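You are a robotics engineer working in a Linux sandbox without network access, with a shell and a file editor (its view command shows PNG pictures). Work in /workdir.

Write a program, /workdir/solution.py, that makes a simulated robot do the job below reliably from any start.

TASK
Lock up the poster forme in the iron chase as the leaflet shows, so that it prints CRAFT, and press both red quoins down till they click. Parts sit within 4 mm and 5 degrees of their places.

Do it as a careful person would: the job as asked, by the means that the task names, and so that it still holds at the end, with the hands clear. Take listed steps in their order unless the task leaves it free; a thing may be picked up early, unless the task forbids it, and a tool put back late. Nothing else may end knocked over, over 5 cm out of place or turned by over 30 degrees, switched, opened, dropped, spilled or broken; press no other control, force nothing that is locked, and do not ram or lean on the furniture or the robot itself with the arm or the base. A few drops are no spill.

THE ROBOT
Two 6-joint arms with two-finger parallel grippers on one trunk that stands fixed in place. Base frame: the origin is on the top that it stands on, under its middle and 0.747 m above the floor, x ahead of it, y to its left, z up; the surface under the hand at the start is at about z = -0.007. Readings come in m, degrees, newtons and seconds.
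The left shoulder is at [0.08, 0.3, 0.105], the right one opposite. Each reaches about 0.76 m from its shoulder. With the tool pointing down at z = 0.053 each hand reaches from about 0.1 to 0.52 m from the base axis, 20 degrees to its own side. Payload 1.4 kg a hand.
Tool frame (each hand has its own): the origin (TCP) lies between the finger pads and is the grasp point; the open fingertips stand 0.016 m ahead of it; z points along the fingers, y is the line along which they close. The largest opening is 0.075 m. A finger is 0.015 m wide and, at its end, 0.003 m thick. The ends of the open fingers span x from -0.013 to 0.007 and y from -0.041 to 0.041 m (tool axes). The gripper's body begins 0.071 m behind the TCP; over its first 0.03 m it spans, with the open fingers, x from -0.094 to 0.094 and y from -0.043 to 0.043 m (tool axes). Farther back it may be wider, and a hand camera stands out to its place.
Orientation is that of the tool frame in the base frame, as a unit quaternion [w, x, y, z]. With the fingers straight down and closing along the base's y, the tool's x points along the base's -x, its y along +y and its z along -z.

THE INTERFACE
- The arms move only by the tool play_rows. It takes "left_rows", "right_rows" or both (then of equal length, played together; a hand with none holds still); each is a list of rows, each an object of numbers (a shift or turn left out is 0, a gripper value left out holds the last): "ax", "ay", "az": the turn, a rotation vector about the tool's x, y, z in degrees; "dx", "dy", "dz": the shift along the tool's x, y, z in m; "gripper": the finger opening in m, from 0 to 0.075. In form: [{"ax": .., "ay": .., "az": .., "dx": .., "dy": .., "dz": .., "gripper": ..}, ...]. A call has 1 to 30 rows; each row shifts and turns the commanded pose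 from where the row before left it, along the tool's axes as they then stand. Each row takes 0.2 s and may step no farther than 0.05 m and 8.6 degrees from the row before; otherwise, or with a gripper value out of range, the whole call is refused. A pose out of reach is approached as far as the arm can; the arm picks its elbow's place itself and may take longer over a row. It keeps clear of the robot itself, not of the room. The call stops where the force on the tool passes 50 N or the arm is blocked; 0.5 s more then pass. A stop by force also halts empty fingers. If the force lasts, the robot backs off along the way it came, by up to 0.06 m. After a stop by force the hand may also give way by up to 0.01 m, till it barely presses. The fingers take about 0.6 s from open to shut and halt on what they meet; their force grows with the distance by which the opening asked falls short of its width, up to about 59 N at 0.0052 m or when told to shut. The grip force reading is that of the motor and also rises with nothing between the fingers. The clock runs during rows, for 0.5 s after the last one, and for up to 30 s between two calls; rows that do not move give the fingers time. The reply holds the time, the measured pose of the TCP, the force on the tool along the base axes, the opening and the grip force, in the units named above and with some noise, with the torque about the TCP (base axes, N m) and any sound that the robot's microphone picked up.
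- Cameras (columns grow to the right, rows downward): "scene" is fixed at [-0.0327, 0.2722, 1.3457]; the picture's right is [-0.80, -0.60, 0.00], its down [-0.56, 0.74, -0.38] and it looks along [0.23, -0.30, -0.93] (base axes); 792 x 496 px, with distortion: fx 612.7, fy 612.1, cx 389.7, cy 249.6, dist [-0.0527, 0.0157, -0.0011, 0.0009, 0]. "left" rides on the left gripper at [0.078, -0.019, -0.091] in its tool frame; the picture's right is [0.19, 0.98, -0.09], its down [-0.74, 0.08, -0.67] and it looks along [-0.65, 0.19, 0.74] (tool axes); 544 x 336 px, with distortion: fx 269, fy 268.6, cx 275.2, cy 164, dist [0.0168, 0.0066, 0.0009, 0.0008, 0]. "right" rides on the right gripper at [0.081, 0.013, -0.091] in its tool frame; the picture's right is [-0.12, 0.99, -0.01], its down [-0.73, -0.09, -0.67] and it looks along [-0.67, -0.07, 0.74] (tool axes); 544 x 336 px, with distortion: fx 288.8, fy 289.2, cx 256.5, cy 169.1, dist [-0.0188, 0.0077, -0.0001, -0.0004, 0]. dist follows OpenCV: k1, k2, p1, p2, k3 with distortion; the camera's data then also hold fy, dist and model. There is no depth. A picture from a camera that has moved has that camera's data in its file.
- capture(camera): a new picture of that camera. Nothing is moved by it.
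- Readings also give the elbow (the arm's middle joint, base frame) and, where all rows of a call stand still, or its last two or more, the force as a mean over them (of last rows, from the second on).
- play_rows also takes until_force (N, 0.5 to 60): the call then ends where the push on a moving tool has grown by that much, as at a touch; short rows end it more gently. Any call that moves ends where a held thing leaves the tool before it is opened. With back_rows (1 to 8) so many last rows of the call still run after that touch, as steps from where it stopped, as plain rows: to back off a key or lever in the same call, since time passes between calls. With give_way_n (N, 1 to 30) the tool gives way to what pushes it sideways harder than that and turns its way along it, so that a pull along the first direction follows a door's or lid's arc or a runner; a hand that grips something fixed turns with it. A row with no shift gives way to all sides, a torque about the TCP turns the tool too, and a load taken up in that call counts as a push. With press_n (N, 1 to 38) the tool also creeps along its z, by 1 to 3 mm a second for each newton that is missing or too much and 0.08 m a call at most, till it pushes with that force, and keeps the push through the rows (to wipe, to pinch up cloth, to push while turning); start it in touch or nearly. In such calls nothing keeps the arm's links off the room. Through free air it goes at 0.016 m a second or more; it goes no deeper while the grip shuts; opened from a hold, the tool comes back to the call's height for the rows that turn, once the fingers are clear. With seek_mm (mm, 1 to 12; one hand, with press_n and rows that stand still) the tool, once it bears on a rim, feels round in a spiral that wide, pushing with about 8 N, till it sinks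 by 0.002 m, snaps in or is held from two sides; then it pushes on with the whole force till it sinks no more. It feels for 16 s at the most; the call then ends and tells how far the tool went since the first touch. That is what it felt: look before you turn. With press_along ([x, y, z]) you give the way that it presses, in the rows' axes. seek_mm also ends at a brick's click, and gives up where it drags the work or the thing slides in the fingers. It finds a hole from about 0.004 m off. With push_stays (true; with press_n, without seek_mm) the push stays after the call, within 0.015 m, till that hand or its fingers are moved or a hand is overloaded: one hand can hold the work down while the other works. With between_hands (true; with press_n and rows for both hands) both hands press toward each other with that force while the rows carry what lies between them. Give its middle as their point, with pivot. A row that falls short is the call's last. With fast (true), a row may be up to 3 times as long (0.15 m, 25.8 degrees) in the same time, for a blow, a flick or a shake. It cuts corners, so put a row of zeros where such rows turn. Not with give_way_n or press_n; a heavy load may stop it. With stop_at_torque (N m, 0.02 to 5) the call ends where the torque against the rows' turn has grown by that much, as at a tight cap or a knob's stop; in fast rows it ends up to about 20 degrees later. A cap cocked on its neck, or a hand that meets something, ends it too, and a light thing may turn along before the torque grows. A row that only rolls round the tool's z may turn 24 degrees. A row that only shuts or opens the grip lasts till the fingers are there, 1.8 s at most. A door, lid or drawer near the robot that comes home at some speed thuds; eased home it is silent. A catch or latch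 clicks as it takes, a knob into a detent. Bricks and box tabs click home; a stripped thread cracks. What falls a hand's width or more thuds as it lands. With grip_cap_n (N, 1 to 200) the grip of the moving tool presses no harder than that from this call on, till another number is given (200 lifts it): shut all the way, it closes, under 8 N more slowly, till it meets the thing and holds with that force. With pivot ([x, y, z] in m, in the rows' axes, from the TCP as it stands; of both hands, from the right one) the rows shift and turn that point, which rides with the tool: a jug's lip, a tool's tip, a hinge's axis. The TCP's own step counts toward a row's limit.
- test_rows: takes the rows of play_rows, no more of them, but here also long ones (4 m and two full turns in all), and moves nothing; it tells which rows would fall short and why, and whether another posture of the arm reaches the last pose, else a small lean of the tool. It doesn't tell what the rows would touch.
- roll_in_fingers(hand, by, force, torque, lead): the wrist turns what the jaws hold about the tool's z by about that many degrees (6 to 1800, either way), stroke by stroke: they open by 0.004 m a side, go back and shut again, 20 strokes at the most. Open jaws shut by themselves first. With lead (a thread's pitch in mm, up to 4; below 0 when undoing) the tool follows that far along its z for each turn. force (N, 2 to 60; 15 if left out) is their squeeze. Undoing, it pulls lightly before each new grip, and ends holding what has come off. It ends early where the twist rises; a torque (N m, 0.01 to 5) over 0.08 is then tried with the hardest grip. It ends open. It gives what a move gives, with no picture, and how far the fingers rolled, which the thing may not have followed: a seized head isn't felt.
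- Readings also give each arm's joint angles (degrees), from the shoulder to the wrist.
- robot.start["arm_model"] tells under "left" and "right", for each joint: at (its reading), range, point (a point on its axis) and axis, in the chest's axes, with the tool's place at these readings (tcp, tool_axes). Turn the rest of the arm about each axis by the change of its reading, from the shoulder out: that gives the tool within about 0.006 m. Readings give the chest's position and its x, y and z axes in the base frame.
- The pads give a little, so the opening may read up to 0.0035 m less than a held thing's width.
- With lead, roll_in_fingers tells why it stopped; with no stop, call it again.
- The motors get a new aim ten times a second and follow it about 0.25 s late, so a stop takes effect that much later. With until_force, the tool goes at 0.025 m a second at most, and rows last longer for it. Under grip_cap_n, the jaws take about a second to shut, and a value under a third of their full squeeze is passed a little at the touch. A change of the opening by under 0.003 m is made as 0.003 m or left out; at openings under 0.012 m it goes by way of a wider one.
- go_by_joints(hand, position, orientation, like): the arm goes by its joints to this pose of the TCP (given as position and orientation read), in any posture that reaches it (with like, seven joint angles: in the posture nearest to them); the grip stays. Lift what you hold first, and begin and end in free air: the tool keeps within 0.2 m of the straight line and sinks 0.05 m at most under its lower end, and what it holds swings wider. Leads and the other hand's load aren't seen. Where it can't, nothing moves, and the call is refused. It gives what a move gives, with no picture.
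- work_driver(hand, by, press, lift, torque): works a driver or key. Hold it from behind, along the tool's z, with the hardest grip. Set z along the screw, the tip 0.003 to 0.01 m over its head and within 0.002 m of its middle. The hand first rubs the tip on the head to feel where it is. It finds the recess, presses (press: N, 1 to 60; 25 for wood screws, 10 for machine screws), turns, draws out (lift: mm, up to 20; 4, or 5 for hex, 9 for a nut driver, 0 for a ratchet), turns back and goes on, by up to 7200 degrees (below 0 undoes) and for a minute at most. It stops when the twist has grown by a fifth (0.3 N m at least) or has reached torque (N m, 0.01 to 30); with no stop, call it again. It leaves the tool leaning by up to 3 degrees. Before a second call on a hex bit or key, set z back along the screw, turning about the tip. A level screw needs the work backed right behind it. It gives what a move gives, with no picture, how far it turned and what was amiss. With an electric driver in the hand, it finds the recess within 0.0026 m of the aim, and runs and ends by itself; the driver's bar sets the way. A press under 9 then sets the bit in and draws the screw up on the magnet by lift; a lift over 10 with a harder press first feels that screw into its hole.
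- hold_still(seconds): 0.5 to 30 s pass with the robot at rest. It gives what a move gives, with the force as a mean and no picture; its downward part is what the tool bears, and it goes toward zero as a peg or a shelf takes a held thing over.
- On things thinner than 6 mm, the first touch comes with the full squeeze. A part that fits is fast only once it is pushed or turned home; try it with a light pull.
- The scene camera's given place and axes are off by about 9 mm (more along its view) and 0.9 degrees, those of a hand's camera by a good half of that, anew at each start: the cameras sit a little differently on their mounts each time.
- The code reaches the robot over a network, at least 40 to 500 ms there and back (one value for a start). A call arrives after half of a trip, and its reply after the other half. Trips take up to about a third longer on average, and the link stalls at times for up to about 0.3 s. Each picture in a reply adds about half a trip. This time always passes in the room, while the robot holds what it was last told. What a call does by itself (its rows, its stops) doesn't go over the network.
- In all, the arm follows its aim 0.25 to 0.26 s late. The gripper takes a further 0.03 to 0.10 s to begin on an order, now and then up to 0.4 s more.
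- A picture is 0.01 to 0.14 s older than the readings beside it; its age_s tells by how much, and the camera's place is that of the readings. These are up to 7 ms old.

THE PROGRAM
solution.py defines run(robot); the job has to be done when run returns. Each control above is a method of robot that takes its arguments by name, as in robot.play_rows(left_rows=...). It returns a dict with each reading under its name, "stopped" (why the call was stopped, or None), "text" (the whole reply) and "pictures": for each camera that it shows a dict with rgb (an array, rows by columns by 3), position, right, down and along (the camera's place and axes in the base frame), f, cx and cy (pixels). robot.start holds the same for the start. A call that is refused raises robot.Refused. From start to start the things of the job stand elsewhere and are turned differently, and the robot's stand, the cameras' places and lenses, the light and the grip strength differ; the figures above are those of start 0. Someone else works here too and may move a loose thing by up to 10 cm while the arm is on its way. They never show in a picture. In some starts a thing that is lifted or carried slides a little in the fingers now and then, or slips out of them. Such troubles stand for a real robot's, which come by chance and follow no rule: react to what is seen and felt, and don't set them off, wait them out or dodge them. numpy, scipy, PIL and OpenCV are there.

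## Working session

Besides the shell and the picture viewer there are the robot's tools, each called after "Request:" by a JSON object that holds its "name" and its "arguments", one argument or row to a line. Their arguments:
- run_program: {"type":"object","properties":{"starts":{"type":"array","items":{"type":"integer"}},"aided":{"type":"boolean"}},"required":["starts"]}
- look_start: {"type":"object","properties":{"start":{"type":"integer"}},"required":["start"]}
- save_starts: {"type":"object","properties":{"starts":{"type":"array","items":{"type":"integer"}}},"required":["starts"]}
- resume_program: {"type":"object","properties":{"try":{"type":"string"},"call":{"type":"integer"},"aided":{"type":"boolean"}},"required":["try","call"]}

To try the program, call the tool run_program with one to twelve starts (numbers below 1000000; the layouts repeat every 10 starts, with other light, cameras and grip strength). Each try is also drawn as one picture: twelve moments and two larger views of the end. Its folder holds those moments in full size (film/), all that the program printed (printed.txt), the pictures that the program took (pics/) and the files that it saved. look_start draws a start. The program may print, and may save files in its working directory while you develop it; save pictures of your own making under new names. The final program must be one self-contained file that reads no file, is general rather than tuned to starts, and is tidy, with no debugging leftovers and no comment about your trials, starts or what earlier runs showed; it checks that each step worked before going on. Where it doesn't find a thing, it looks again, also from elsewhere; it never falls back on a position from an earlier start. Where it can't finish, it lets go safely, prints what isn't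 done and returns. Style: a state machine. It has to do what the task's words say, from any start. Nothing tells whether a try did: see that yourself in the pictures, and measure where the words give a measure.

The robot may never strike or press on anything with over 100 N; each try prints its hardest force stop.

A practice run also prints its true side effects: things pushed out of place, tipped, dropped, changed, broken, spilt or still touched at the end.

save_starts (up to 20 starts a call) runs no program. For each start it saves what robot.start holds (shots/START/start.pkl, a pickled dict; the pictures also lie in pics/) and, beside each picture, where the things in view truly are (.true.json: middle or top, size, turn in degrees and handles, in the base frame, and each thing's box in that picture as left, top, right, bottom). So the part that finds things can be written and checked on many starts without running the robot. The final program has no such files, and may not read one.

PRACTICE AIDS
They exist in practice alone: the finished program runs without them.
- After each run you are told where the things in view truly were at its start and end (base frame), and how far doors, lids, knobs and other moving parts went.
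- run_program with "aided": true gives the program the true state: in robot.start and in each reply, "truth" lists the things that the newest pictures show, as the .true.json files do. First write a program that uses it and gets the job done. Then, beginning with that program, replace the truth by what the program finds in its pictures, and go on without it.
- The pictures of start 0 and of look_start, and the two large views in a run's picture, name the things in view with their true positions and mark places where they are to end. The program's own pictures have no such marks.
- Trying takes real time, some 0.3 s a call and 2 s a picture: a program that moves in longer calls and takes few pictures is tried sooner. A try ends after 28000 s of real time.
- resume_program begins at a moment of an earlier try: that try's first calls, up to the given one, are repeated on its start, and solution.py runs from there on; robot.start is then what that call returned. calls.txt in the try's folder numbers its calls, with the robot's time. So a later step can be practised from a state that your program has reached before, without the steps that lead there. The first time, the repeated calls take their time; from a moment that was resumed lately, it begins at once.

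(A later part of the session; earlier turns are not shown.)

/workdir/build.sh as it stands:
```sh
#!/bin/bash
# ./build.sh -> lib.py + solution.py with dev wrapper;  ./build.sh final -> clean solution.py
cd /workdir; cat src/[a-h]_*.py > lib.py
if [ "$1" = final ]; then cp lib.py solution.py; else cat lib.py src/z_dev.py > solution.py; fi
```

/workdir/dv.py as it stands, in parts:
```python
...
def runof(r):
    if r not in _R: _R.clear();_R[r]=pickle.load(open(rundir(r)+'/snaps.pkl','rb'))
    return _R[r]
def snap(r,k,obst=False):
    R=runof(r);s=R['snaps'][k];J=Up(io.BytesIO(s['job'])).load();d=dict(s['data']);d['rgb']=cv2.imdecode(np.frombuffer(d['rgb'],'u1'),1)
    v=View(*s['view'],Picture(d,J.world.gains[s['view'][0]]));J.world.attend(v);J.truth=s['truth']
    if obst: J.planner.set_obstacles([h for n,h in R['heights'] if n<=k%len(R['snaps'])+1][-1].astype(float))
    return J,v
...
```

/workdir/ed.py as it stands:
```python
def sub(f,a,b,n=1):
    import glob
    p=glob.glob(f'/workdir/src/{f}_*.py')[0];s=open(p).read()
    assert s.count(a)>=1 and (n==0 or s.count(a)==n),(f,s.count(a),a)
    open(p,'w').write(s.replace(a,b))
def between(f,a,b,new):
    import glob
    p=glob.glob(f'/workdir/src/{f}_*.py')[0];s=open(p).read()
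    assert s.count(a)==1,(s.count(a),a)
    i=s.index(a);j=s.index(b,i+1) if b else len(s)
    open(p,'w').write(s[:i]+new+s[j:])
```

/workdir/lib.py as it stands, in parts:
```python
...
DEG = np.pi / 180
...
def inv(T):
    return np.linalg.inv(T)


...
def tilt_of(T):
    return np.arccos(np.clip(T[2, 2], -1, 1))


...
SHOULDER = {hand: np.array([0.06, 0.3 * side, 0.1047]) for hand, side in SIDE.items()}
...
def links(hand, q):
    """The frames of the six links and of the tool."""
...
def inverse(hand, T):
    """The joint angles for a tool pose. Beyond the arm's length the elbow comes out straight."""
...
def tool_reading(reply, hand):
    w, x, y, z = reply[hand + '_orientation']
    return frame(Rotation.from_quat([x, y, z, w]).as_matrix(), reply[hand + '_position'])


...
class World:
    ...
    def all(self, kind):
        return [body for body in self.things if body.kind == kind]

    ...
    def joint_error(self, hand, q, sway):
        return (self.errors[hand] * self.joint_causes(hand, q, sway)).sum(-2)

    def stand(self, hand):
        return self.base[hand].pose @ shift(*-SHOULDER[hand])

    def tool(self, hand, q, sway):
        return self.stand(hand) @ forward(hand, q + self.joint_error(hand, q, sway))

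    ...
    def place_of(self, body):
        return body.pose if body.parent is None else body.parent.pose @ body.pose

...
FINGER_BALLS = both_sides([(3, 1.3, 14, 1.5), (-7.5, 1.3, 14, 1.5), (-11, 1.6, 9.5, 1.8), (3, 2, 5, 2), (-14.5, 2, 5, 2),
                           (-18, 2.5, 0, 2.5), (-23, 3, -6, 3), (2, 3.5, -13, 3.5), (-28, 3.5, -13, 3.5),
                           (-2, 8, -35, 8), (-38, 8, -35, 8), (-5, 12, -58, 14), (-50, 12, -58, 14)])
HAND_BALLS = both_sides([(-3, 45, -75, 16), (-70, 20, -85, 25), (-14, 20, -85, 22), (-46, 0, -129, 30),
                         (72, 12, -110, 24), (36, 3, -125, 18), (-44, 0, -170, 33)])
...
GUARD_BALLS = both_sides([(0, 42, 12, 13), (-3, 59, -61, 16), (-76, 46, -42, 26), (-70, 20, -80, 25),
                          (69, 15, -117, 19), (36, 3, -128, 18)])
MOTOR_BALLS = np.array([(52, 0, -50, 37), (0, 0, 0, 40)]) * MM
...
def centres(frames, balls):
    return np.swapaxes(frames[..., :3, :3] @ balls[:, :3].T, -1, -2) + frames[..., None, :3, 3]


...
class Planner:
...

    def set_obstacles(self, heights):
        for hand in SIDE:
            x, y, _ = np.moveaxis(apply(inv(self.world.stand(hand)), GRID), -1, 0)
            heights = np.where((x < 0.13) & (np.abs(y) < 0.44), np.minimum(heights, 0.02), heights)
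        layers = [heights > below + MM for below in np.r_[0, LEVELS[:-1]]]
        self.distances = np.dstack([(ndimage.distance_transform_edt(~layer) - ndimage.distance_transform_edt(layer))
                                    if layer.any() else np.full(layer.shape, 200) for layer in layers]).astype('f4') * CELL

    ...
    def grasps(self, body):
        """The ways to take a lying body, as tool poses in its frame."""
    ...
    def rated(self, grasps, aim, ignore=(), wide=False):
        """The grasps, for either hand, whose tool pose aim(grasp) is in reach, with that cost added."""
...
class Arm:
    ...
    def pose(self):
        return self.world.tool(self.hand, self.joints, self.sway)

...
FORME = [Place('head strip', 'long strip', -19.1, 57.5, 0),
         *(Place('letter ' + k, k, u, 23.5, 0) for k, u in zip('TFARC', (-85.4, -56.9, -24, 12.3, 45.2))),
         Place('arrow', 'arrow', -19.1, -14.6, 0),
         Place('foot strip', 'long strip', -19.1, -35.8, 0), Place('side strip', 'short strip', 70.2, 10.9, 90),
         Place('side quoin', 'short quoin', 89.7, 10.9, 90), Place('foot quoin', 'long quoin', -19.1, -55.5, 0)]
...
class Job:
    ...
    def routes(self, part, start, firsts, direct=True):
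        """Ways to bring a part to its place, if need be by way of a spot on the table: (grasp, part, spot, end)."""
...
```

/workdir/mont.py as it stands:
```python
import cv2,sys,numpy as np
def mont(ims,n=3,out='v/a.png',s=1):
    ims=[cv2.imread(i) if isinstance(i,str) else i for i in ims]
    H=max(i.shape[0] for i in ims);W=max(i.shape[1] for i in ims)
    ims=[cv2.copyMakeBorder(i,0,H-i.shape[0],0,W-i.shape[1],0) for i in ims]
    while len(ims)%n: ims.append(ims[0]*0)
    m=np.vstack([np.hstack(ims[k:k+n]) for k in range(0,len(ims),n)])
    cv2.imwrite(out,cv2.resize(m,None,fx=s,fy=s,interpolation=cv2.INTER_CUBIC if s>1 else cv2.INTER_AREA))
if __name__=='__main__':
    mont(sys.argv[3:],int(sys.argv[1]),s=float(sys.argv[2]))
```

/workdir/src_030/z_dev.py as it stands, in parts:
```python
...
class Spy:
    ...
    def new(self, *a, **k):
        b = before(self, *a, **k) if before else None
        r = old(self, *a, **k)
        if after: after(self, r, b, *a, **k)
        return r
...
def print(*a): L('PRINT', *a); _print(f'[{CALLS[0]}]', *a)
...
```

Request:
{"name": "resume_program", "arguments": {
  "try": "028_start200",
  "call": 191
}}

```text
start 200: the program ran to its end; ended at 369 s after 5 calls; force stops 0; side effects: the hand isn't clear of fm letter f; picture: runs/032_start200/film.png
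truly, at the start (base frame, m): iron chase middle [0.3, -0.091, 0.001], turned -86.0 degrees; wooden t letter middle [0.451, 0.082, 0.005], turned 70.0 degrees; wooden f letter middle [0.058, 0.151, 0.005], turned 25.0 degrees; wooden a letter middle [0.255, 0.108, 0.005], turned -56.0 degrees; wooden r letter middle [0.424, -0.132, 0.005], turned -162.0 degrees; wooden c letter middle [0.31, 0.162, 0.005], turned 84.0 degrees; wooden arrow block middle [0.269, -0.256, 0.005], turned -7.0 degrees; long furniture strip middle [0.289, -0.348, 0.001], turned 4.0 degrees; short furniture strip middle [0.426, -0.423, 0.001], turned -120.0 degrees; long wedge quoin middle [0.153, -0.009, 0.004], turned 70.0 degrees; short wedge quoin middle [0.153, 0.115, 0.004], turned -31.0 degrees; wooden k letter middle [0.387, 0.303, 0.005], turned -68.0 degrees; wooden e letter middle [0.36, 0.231, 0.006], turned -111.0 degrees; cardboard core middle [0.327, -0.574, 0.126], turned 11.0 degrees; tub middle [0.644, -0.452, 0.057], turned -110.0 degrees; poster forme leaflet middle [0.622, -0.086, 0.126], turned -92.0 degrees
truly, at the end (base frame, m): iron chase middle [0.3, -0.091, 0.001], turned -86.0 degrees; wooden t letter middle [0.316, -0.008, 0.008], turned -86.0 degrees; wooden f letter middle [0.058, 0.151, 0.005], turned 25.0 degrees; wooden r letter middle [0.424, -0.132, 0.005], turned -162.0 degrees; wooden arrow block middle [0.269, -0.256, 0.005], turned -7.0 degrees; long furniture strip middle [0.136, -0.465, 0.001], turned -53.0 degrees; long furniture strip middle [0.354, -0.069, 0.005], turned 94.0 degrees; short furniture strip middle [0.426, -0.423, 0.001], turned -120.0 degrees; short wedge quoin middle [0.153, 0.115, 0.004], turned -31.0 degrees; wooden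 k letter middle [0.387, 0.303, 0.005], turned -68.0 degrees
[184] [ 65.  30.  60.  60.  70. -75.] 0.4352501739743646 [0.24051225 0.18135478 0.18831256]
[187] [  55.   40.   60.   50.   30. -105.] 0.33217739634884397 [0.2532865  0.22946043 0.17120953]
calls 189 looks 0 t 368 cpu 3 scale 0.959 clicked 0
```

```bash
cd /workdir && python3 - <<'E'
from PIL import Image
import numpy as np
d='/workdir/runs/032_start200/'
W=Image.new('RGB',(1632,504))
for k in range(2):
    a=np.array(Image.open(d+f'm_r{k}.png'))/255.
    W.paste(Image.fromarray((a**.6*255).astype('u1')).resize((816,504),Image.LANCZOS),(816*k,0))
W.save('/workdir/v/a.png')
E
```

```text
(no output)
```

View /workdir/v/a.png

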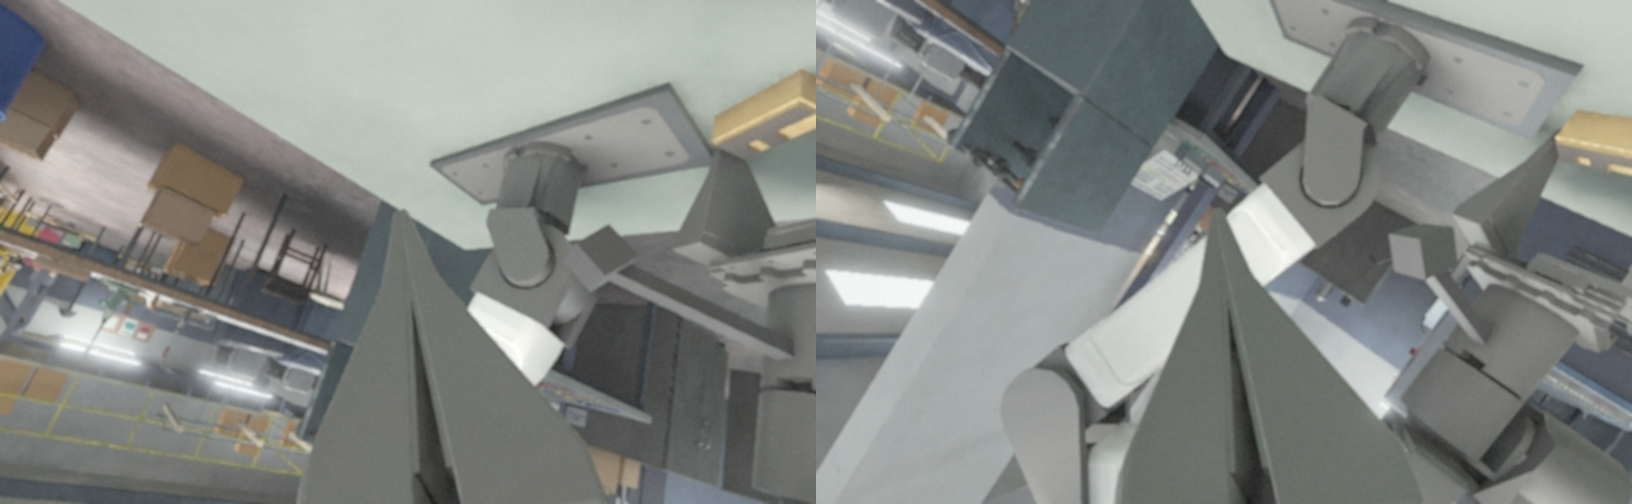

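```bash
cd /workdir && export OMP_NUM_THREADS=1 && cat > t31.py <<'E'
from dv import *
R=runof('28_200'); J,v=snap('28_200',49); W=J.world
for c,n,k,r in R['rec']:
    if 183<=c<=193 and n!='capture':
        q=inverse('left',tool_reading(r,'left')); T=W.tool('left',q,0)
        print(c,n,np.degrees(q).round(1),(T[:3,3]*1000).round(1),r['left_wrist_force'],r['left_ft_torque'])
        if c==191: T0=T;q0=q
F=W.all('F')[0]; print('F',F.pose[:3,3],'goal',(W.place_of(F)@J.grasp.approach)[:3,3])
Tb=inv(W.stand('left'))@T0; print(Tb.round(3))
for nm,B in (('guard',GUARD_BALLS),('hand',HAND_BALLS)): print(nm,np.c_[centres(Tb,B),B[:,3]].round(3).tolist())
L=links('left',q0+W.joint_error('left',q0,0)); print(centres(L[3],MOTOR_BALLS).round(3))
fb=FINGER_BALLS+np.sign(FINGER_BALLS)*(0,.0335,0,0); print(centres(Tb,fb)[:4].round(3), centres(inv(F.pose)@T0,fb)[:4].round(4))
E
python3 t31.py
```

```text
183 play_rows [111.2 -19.3 138.7  52.7  87.6 -44.8] [ 45.9 149.   43.7] [0.2, -0.6, 1.0] [0.0, -0.01, 0.0]
185 play_rows [111.3 -17.7 142.   46.4  87.5 -44.6] [ 43.5 143.9  24.9] [0.1, -0.9, 1.5] [0.03, -0.06, 0.03]
186 play_rows [111.6 -18.3 142.4  46.   87.6 -44.4] [ 43.1 144.3  24.5] [-0.9, -2.1, 0.4] [0.08, -0.04, 0.09]
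187 play_rows [110.9 -18.6 142.6  46.   87.1 -44.3] [ 43.5 144.8  24.3] [-1.5, -1.3, 1.2] [0.08, -0.02, 0.09]
188 play_rows [111.1 -18.5 142.7  45.8  86.9 -44.4] [ 42.7 145.1  23.4] [-1.9, -1.9, 0.8] [0.11, -0.04, 0.12]
189 go_by_joints [110.9 -18.4 142.7  45.3  87.  -44.3] [ 42.6 142.9  23.2] [-1.2, -0.3, 0.2] [0.02, 0.0, 0.05]
190 play_rows [111.2 -18.2 142.6  45.7  86.9 -44.4] [ 42.1 144.7  22.9] [-1.1, -1.0, 0.4] [0.06, -0.09, 0.15]
191 play_rows [110.9 -18.3 142.7  45.7  86.9 -44.4] [ 43.  145.1  22.9] [-1.4, -1.0, 0.8] [0.02, -0.09, 0.15]
192 go_by_joints [110.9 -18.3 142.6  45.3  86.9 -44.4] [ 42.3 143.2  22.9] [-0.4, -0.5, -0.3] [0.05, 0.05, 0.01]
193 go_by_joints [111.  -18.2 142.6  45.3  87.  -44.4] [ 42.4 142.9  23. ] [-0.1, -0.1, 0.0] [0.01, 0.0, 0.0]
F [ 0.045  0.148 -0.   ] goal [0.046 0.149 0.024]
[[ 0.896  0.442 -0.036  0.032]
 [ 0.441 -0.897 -0.032  0.149]
 [-0.046  0.013 -0.999  0.02 ]
 [ 0.     0.     0.     1.   ]]
guard [[0.05, 0.111, 0.009, 0.013], [0.013, 0.186, 0.008, 0.013], [0.057, 0.096, 0.082, 0.016], [0.005, 0.202, 0.081, 0.016], [-0.014, 0.075, 0.066, 0.026], [-0.055, 0.158, 0.065, 0.026], [-0.019, 0.102, 0.104, 0.025], [-0.037, 0.138, 0.103, 0.025], [0.105, 0.169, 0.134, 0.019], [0.091, 0.196, 0.134, 0.019], [0.07, 0.166, 0.147, 0.018], [0.067, 0.171, 0.147, 0.018]]
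hand [[0.052, 0.109, 0.096, 0.016], [0.012, 0.19, 0.095, 0.016], [-0.019, 0.103, 0.109, 0.025], [-0.037, 0.138, 0.108, 0.025], [0.031, 0.127, 0.106, 0.022], [0.014, 0.163, 0.106, 0.022], [-0.005, 0.133, 0.151, 0.03], [-0.005, 0.133, 0.151, 0.03], [0.106, 0.173, 0.127, 0.024], [0.095, 0.195, 0.127, 0.024], [0.07, 0.166, 0.144, 0.018], [0.067, 0.171, 0.144, 0.018], [-0.002, 0.135, 0.192, 0.033], [-0.002, 0.135, 0.192, 0.033]]
[[-0.019  0.087  0.215]
 [-0.001  0.137  0.263]]
[[0.049 0.118 0.007]
 [0.019 0.181 0.006]
 [0.04  0.114 0.007]
 [0.009 0.176 0.006]] [[-0.    -0.037  0.009]
 [-0.001  0.033  0.009]
 [-0.011 -0.037  0.009]
 [-0.011  0.033  0.009]]
```

```bash
cd /workdir && export OMP_NUM_THREADS=1 && cat dv.py | head -60; cat > t32.py <<'E'
# closest passes of the fingers to the base-plate box in past runs
from dv import *
import glob
for d in sorted(glob.glob('runs/028_start*'))+sorted(glob.glob('runs/025_start*')):
    r=d[6:8]+'_'+d.split('start')[1]; R=runof(r); J,v=snap(r,len(R['snaps'])-1); W=J.world; out=[]
    for c,n,k,x in R['rec']:
        if n!='play_rows' or c<95: continue
        h='left' if 'left_rows' in k else 'right'
        q=inverse(h,tool_reading(x,h)); T=inv(W.stand(h))@W.tool(h,q,0)
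        fb=np.vstack([FINGER_BALLS+np.sign(FINGER_BALLS)*(0,x[h+'_opening']/2,0,0),HAND_BALLS]); p=centres(T,fb); p[:,1]=abs(p[:,1])
        o=np.maximum((0.0,.195,0)-p,p-(.11,.405,.07)); g=np.linalg.norm(np.maximum(o,0),axis=1)+np.minimum(o.max(1),0)-fb[:,3]
        out.append((round(g.min()*1000),c,h[0],(p[g.argmin()]*1000).round().tolist(),round(np.linalg.norm(x[h+'_wrist_force']),1)))
    out.sort(); print(r,out[0],[o for o in out if abs(o[1]-out[0][1])>12][0])
E
python3 t32.py
```

```text
from lib import *
import pickle,glob,time,sys
from mont import mont
np.set_printoptions(precision=3,suppress=True,linewidth=170)
def overlay(pic,items,s=1,gain=1,only=None):
    im=cv2.resize(np.clip(pic.rgb[...,::-1]*gain*110/pic.level,0,255).astype('u1'),None,fx=s,fy=s,interpolation=cv2.INTER_CUBIC)
    for k,it in enumerate(items[:only]):
        sk=Sketch(pic,[it]+items[:k]+items[k+1:],fine=2)
        for u in sk.edges()[1]:
            x,y=np.rint((u+.5)*s-.5).astype(int); im[y:y+1+(s>2),x:x+1+(s>2)]=(255,255,0) if k%2 else (255,0,255)
    return im
import lib,io
lib.Body.topples=0
class Up(pickle.Unpickler):
    def persistent_load(s,p):
        if p in('robot','big'): return None
        if p[1:] in SHAPES and p[0]=='S': return SHAPES[p[1:]]
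        return getattr(lib,p)
_R={}
def rundir(r):
    a,b=str(r).split('_');return f'/workdir/runs/{int(a):03d}_start{b}'
def runof(r):
    if r not in _R: _R.clear();_R[r]=pickle.load(open(rundir(r)+'/snaps.pkl','rb'))
    return _R[r]
def snap(r,k,obst=False):
    R=runof(r);s=R['snaps'][k];J=Up(io.BytesIO(s['job'])).load();d=dict(s['data']);d['rgb']=cv2.imdecode(np.frombuffer(d['rgb'],'u1'),1)
    v=View(*s['view'],Picture(d,J.world.gains[s['view'][0]]));J.world.attend(v);J.truth=s['truth']
    if obst: J.planner.set_obstacles([h for n,h in R['heights'] if n<=k%len(R['snaps'])+1][-1].astype(float))
    return J,v
def show(r,ks,n=3,s=1,ov=True,out='v/a.png',crop=None):
    ims=[]
    for k in ks:
        J,v=snap(r,k);W=J.world
        im=overlay(v.picture,[W.expect(v,v.hand)[0]]+W.scenery(v) if ov else [],s)
        if crop: im=np.ascontiguousarray(im[crop[1]*s:crop[3]*s,crop[0]*s:crop[2]*s])
        cv2.putText(im,str(k),(3,14),0,.5,(0,255,0),1);ims.append(im)
    mont(ims,n,out)
def spy_locals(fn,name,*a,**k):
    got=[]
    def prof(fr,ev,arg):
        if ev=='return' and fr.f_code.co_name==name: got.append(dict(fr.f_locals,ret=arg))
    sys.setprofile(prof)
    try: r=fn(*a,**k)
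    finally: sys.setprofile(None)
    return r,got
def draw_refine(g,size=420):
    p=g['picture'];sk=g['sketch'];lo=sk.low;s=max(1,min(5,int(size/sk.size.max())))
    im=cv2.resize(np.clip(p.rgb[sk.crop][...,::-1]*110/p.level,0,255).astype('u1'),None,fx=s,fy=s,interpolation=cv2.INTER_CUBIC)
    if 'met' in g:
        for u,m,f,t in zip(p.project(apply(g['pose'],g['points'])),g['met'],g['found'],g['trust']):
            x,y=np.rint((u-lo+.5)*s-.5).astype(int);k=1+(t>.5)+(m==0);im[y:y+k,x:x+k]=(0,255,0) if m else (0,255,255) if f else (0,0,255)
    return im
28_200 (-2, 191, 'l', [9.0, 187.0, 80.0], np.float64(1.9)) (21, 205, 'r', [85.0, 166.0, 65.0], np.float64(1.1))
28_201 (-9, 510, 'r', [126.0, 242.0, 57.0], np.float64(1.9)) (-6, 490, 'r', [117.0, 400.0, 75.0], np.float64(0.9))
28_202 (18, 249, 'l', [128.0, 188.0, 56.0], np.float64(0.8)) (28, 266, 'l', [139.0, 189.0, 9.0], np.float64(1.4))
28_203 (10, 140, 'l', [122.0, 274.0, 15.0], np.float64(2.4)) (24, 285, 'l', [96.0, 169.0, 50.0], np.float64(1.0))
28_204 (8, 434, 'r', [126.0, 202.0, 87.0], np.float64(0.3)) (42, 129, 'l', [153.0, 294.0, 4.0], np.float64(0.7))
28_205 (23, 443, 'r', [124.0, 175.0, 49.0], np.float64(1.5)) (39, 481, 'r', [103.0, 439.0, 124.0], np.float64(0.4))
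28_206 (13, 268, 'r', [109.0, 170.0, 99.0], np.float64(1.0)) (27, 190, 'r', [112.0, 199.0, 121.0], np.float64(2.0))
28_207 (17, 261, 'l', [138.0, 376.0, 88.0], np.float64(0.2)) (29, 220, 'l', [140.0, 273.0, 6.0], np.float64(0.7))
28_208 (35, 476, 'l', [150.0, 192.0, 113.0], np.float64(0.8)) (47, 315, 'l', [117.0, 124.0, 78.0], np.float64(1.5))
28_209 (0, 267, 'l', [111.0, 382.0, 9.0], np.float64(0.3)) (19, 422, 'r', [117.0, 213.0, 113.0], np.float64(1.4))
25_40 (3, 223, 'l', [25.0, 188.0, 79.0], np.float64(3.5)) (23, 245, 'r', [73.0, 164.0, 66.0], np.float64(1.1))
25_42 (-9, 391, 'l', [109.0, 204.0, 61.0], np.float64(0.8)) (14, 365, 'l', [123.0, 187.0, 9.0], np.float64(0.9))
25_45 (75, 496, 'l', [143.0, 102.0, 68.0], np.float64(4.4)) (93, 403, 'r', [213.0, 184.0, 126.0], np.float64(1.6))
25_46 (4, 226, 'r', [116.0, 178.0, 78.0], np.float64(1.0)) (10, 326, 'r', [98.0, 172.0, 97.0], np.float64(1.7))
```

```bash
cd /workdir && export OMP_NUM_THREADS=1 && cat > e11.py <<'E'
from ed import *
sub('e','''    def set_obstacles(self, heights):
''','''    def set_obstacles(self, heights):
        """Takes in the heights of unknown things. The strip on which the robot stands is low, but for the arms' feet."""
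''')
sub('e','''np.minimum(heights, 0.02), heights)
''','''np.minimum(heights, 0.02), heights)
            heights[(np.abs(x - 0.03) < 0.04) & (np.abs(y - SHOULDER[hand][1]) < 0.105)] = 0.06
''')
E
python3 e11.py; ./build.sh; sed -i 's/^    v=View(\*s\[.view.\],Picture/    J.__dict__.setdefault("balks",Counter())\n&/' dv.py; cat > t33.py <<'E'
from dv import *
J,v=snap('28_200',47,True); W=J.world; J.place=FORME[2]; part=W.all('F')[0]; start=part.pose
rs=J.routes(part,start,J.planner.rated(list(J.planner.grasps(part)),lambda g:start@g.approach,[part],True))
for g,_,spot,_ in rs[:8]: print(g.hand,round(g.cost,1),round(g.width*1000),round(g.gape*1000),round(180-tilt_of(g.hold)/DEG),spot is not None)
E
python3 t33.py; (python3 t19.py 25_40:104 25_40:109 25_40:175 25_40:380 25_40:478 25_40:542 25_40:571 25_42:290 25_45:194 25_45:511 25_46:386 25_46:482 29_209:331 2>&1 | grep -v "^     [1-9]xx" | cut -c1-120 | awk '/snap/{n=0} n++<2')
```

```text
left 4.6 48 66 0 True
right 5.3 26 44 32 False
left 6.0 48 66 8 True
left 6.2 48 66 16 True
left 7.7 26 44 8 True
right 7.8 26 36 32 False
left 7.8 26 44 0 False
right 8.9 26 44 32 True
25_40:104 long strip snap 35 found 2s
    0 0.44 [ 387. -314.   -1.] tilt 1 float 0.9 ['s0.98 m0.01 r0.15 n193', 's0.78 m0.00 r0.25 n166']
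25_40:109 long strip snap 36 found 1s
    0 0.60 [ 388. -315.    1.] tilt 1 float 1.2 ['s1.00 m0.02 r0.15 n187', 's1.00 m0.00 r0.24 n176', 's1.00 m0.02 r0.16 
25_40:175 T snap 48 found 5s
    0 0.41 [275.  91.   1.] tilt 5 float 2.2 ['s1.00 m0.03 r0.28 n132', 's0.98 m0.02 r0.26 n41']
25_40:380 R snap 84 found 4s
    0 0.26 [413. -59.  -1.] tilt 6 float 2.2 ['s0.95 m0.05 r0.34 n148', 's0.96 m0.05 r0.31 n138']
25_40:478 arrow snap 104 found 15s
    0 0.52 [ 272. -186.   15.] tilt 3 float 0.9 ['s1.00 m0.02 r0.21 n346', 's1.00 m0.02 r0.22 n299']
25_40:542 long strip snap 116 found 2s
    0 0.29 [ 392. -317.   -1.] tilt 7 float 1.2 ['s1.00 m0.00 r0.43 n129', 's1.00 m0.01 r0.24 n165']
25_40:571 long strip snap 121 found 2s
    0 0.41 [ 392. -304.    1.] tilt 2 float 1.3 ['s1.00 m0.02 r0.17 n202', 's1.00 m0.00 r0.38 n137']
25_42:290 A snap 69 found 5s
    1 0.43 [293. 152.   6.] tilt 0 float 1.5 ['s1.00 m0.01 r0.23 n97', 's1.00 m0.00 r0.30 n71']
25_45:194 T snap 47 found 4s
    2 0.52 [475. -25.   5.] tilt 0 float 0.2 ['s1.00 m0.00 r0.22 n96', 's1.00 m0.03 r0.22 n89']
25_45:511 R snap 99 found 3s
    0 0.14 [271. -86.  -1.] tilt 1 float 0.8 ['s1.00 m0.04 r0.43 n73', 's1.00 m0.05 r0.39 n133']
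25_46:386 C snap 87 found 5s
    0 0.27 [ 340. -163.   26.] tilt 1 float 0.9 ['s0.96 m0.04 r0.33 n184', 's0.97 m0.03 r0.32 n163']
25_46:482 long strip snap 107 found 2s
    0 0.68 [ 299. -303.   11.] tilt 11 float 2.3 ['s0.99 m0.01 r0.12 n211', 's1.00 m0.00 r0.15 n129']
29_209:331 arrow snap 86 found 17s
    1 0.47 [359.  -7.   2.] tilt 2 float 2.2 ['s1.00 m0.00 r0.20 n244', 's0.96 m0.00 r0.27 n160']
```

```bash
cd /workdir && export OMP_NUM_THREADS=1 && sed -i 's/< 0.105)\] = 0.06/< 0.11)] = 0.09/' src/e_plan.py && ./build.sh && python3 t33.py | head -3; W=230 ./lg.sh 25_40 540 612 s | grep -v "RECOVER\|SEARCH"
```

```text
left 4.6 48 66 0 True
right 5.3 26 44 32 False
left 6.0 48 66 8 True
[542 1047s] FALL long strip score 0.29 topples 0 (392.9 -317.6 -1.4) yaw 38 tilt 12 TRUE (354.0 -66.0 5.0) yaw -86.0 tilt 0 z (-3.0 13.0) | (387.0 -338.0 2.0) yaw 35.0 tilt 90 z (-7.0 10.0)
[544 1047s] PICK foot strip cpu 132
[544 1047s]   grasp right w 16.3 cost 0.2 tilt 8 at (391.0 -316.2 -0.1) 
[554 1068s] RIGHT foot strip cpu 135
[571 1105s] FALL long strip score 0.38 topples 0 (391.7 -304.2 0.4) yaw 68 tilt 1 TRUE (354.0 -66.0 5.0) yaw -86.0 tilt 0 z (-3.0 13.0) | (388.0 -325.0 2.0) yaw 65.0 tilt 90 z (-7.0 10.0)
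[573 1105s] PICK foot strip cpu 139
[573 1105s]   grasp right w 16.2 cost 0.2 tilt 8 at (391.7 -303.7 0.0) 
[583 1130s] RIGHT foot strip cpu 142
[600 1165s] FALL long strip score 0.46 topples 0 (372.3 -269.4 -0.5) yaw 69 tilt 3 TRUE (354.0 -66.0 5.0) yaw -86.0 tilt 0 z (-3.0 13.0) | (372.0 -290.0 1.0) yaw 66.0 tilt 0 z (-7.0 9.0)
[602 1165s] PICK foot strip cpu 145
[602 1165s]   grasp right w 16.2 cost 0.2 tilt 8 at (372.7 -269.4 -0.0) 
[612 1190s] SET foot strip cpu 146
```

```bash
cd /workdir && export OMP_NUM_THREADS=1 && cat > e11.py <<'E'
from ed import *
sub('e','(np.abs(y - SHOULDER[hand][1]) < 0.11)',"(np.abs(np.abs(y) - SHOULDER['left'][1]) < 0.105)")
E
python3 e11.py; ./build.sh && python3 t33.py | head -3
```

```text
right 5.3 26 44 32 False
right 7.8 26 36 32 False
left 8.0 26 44 0 False
```

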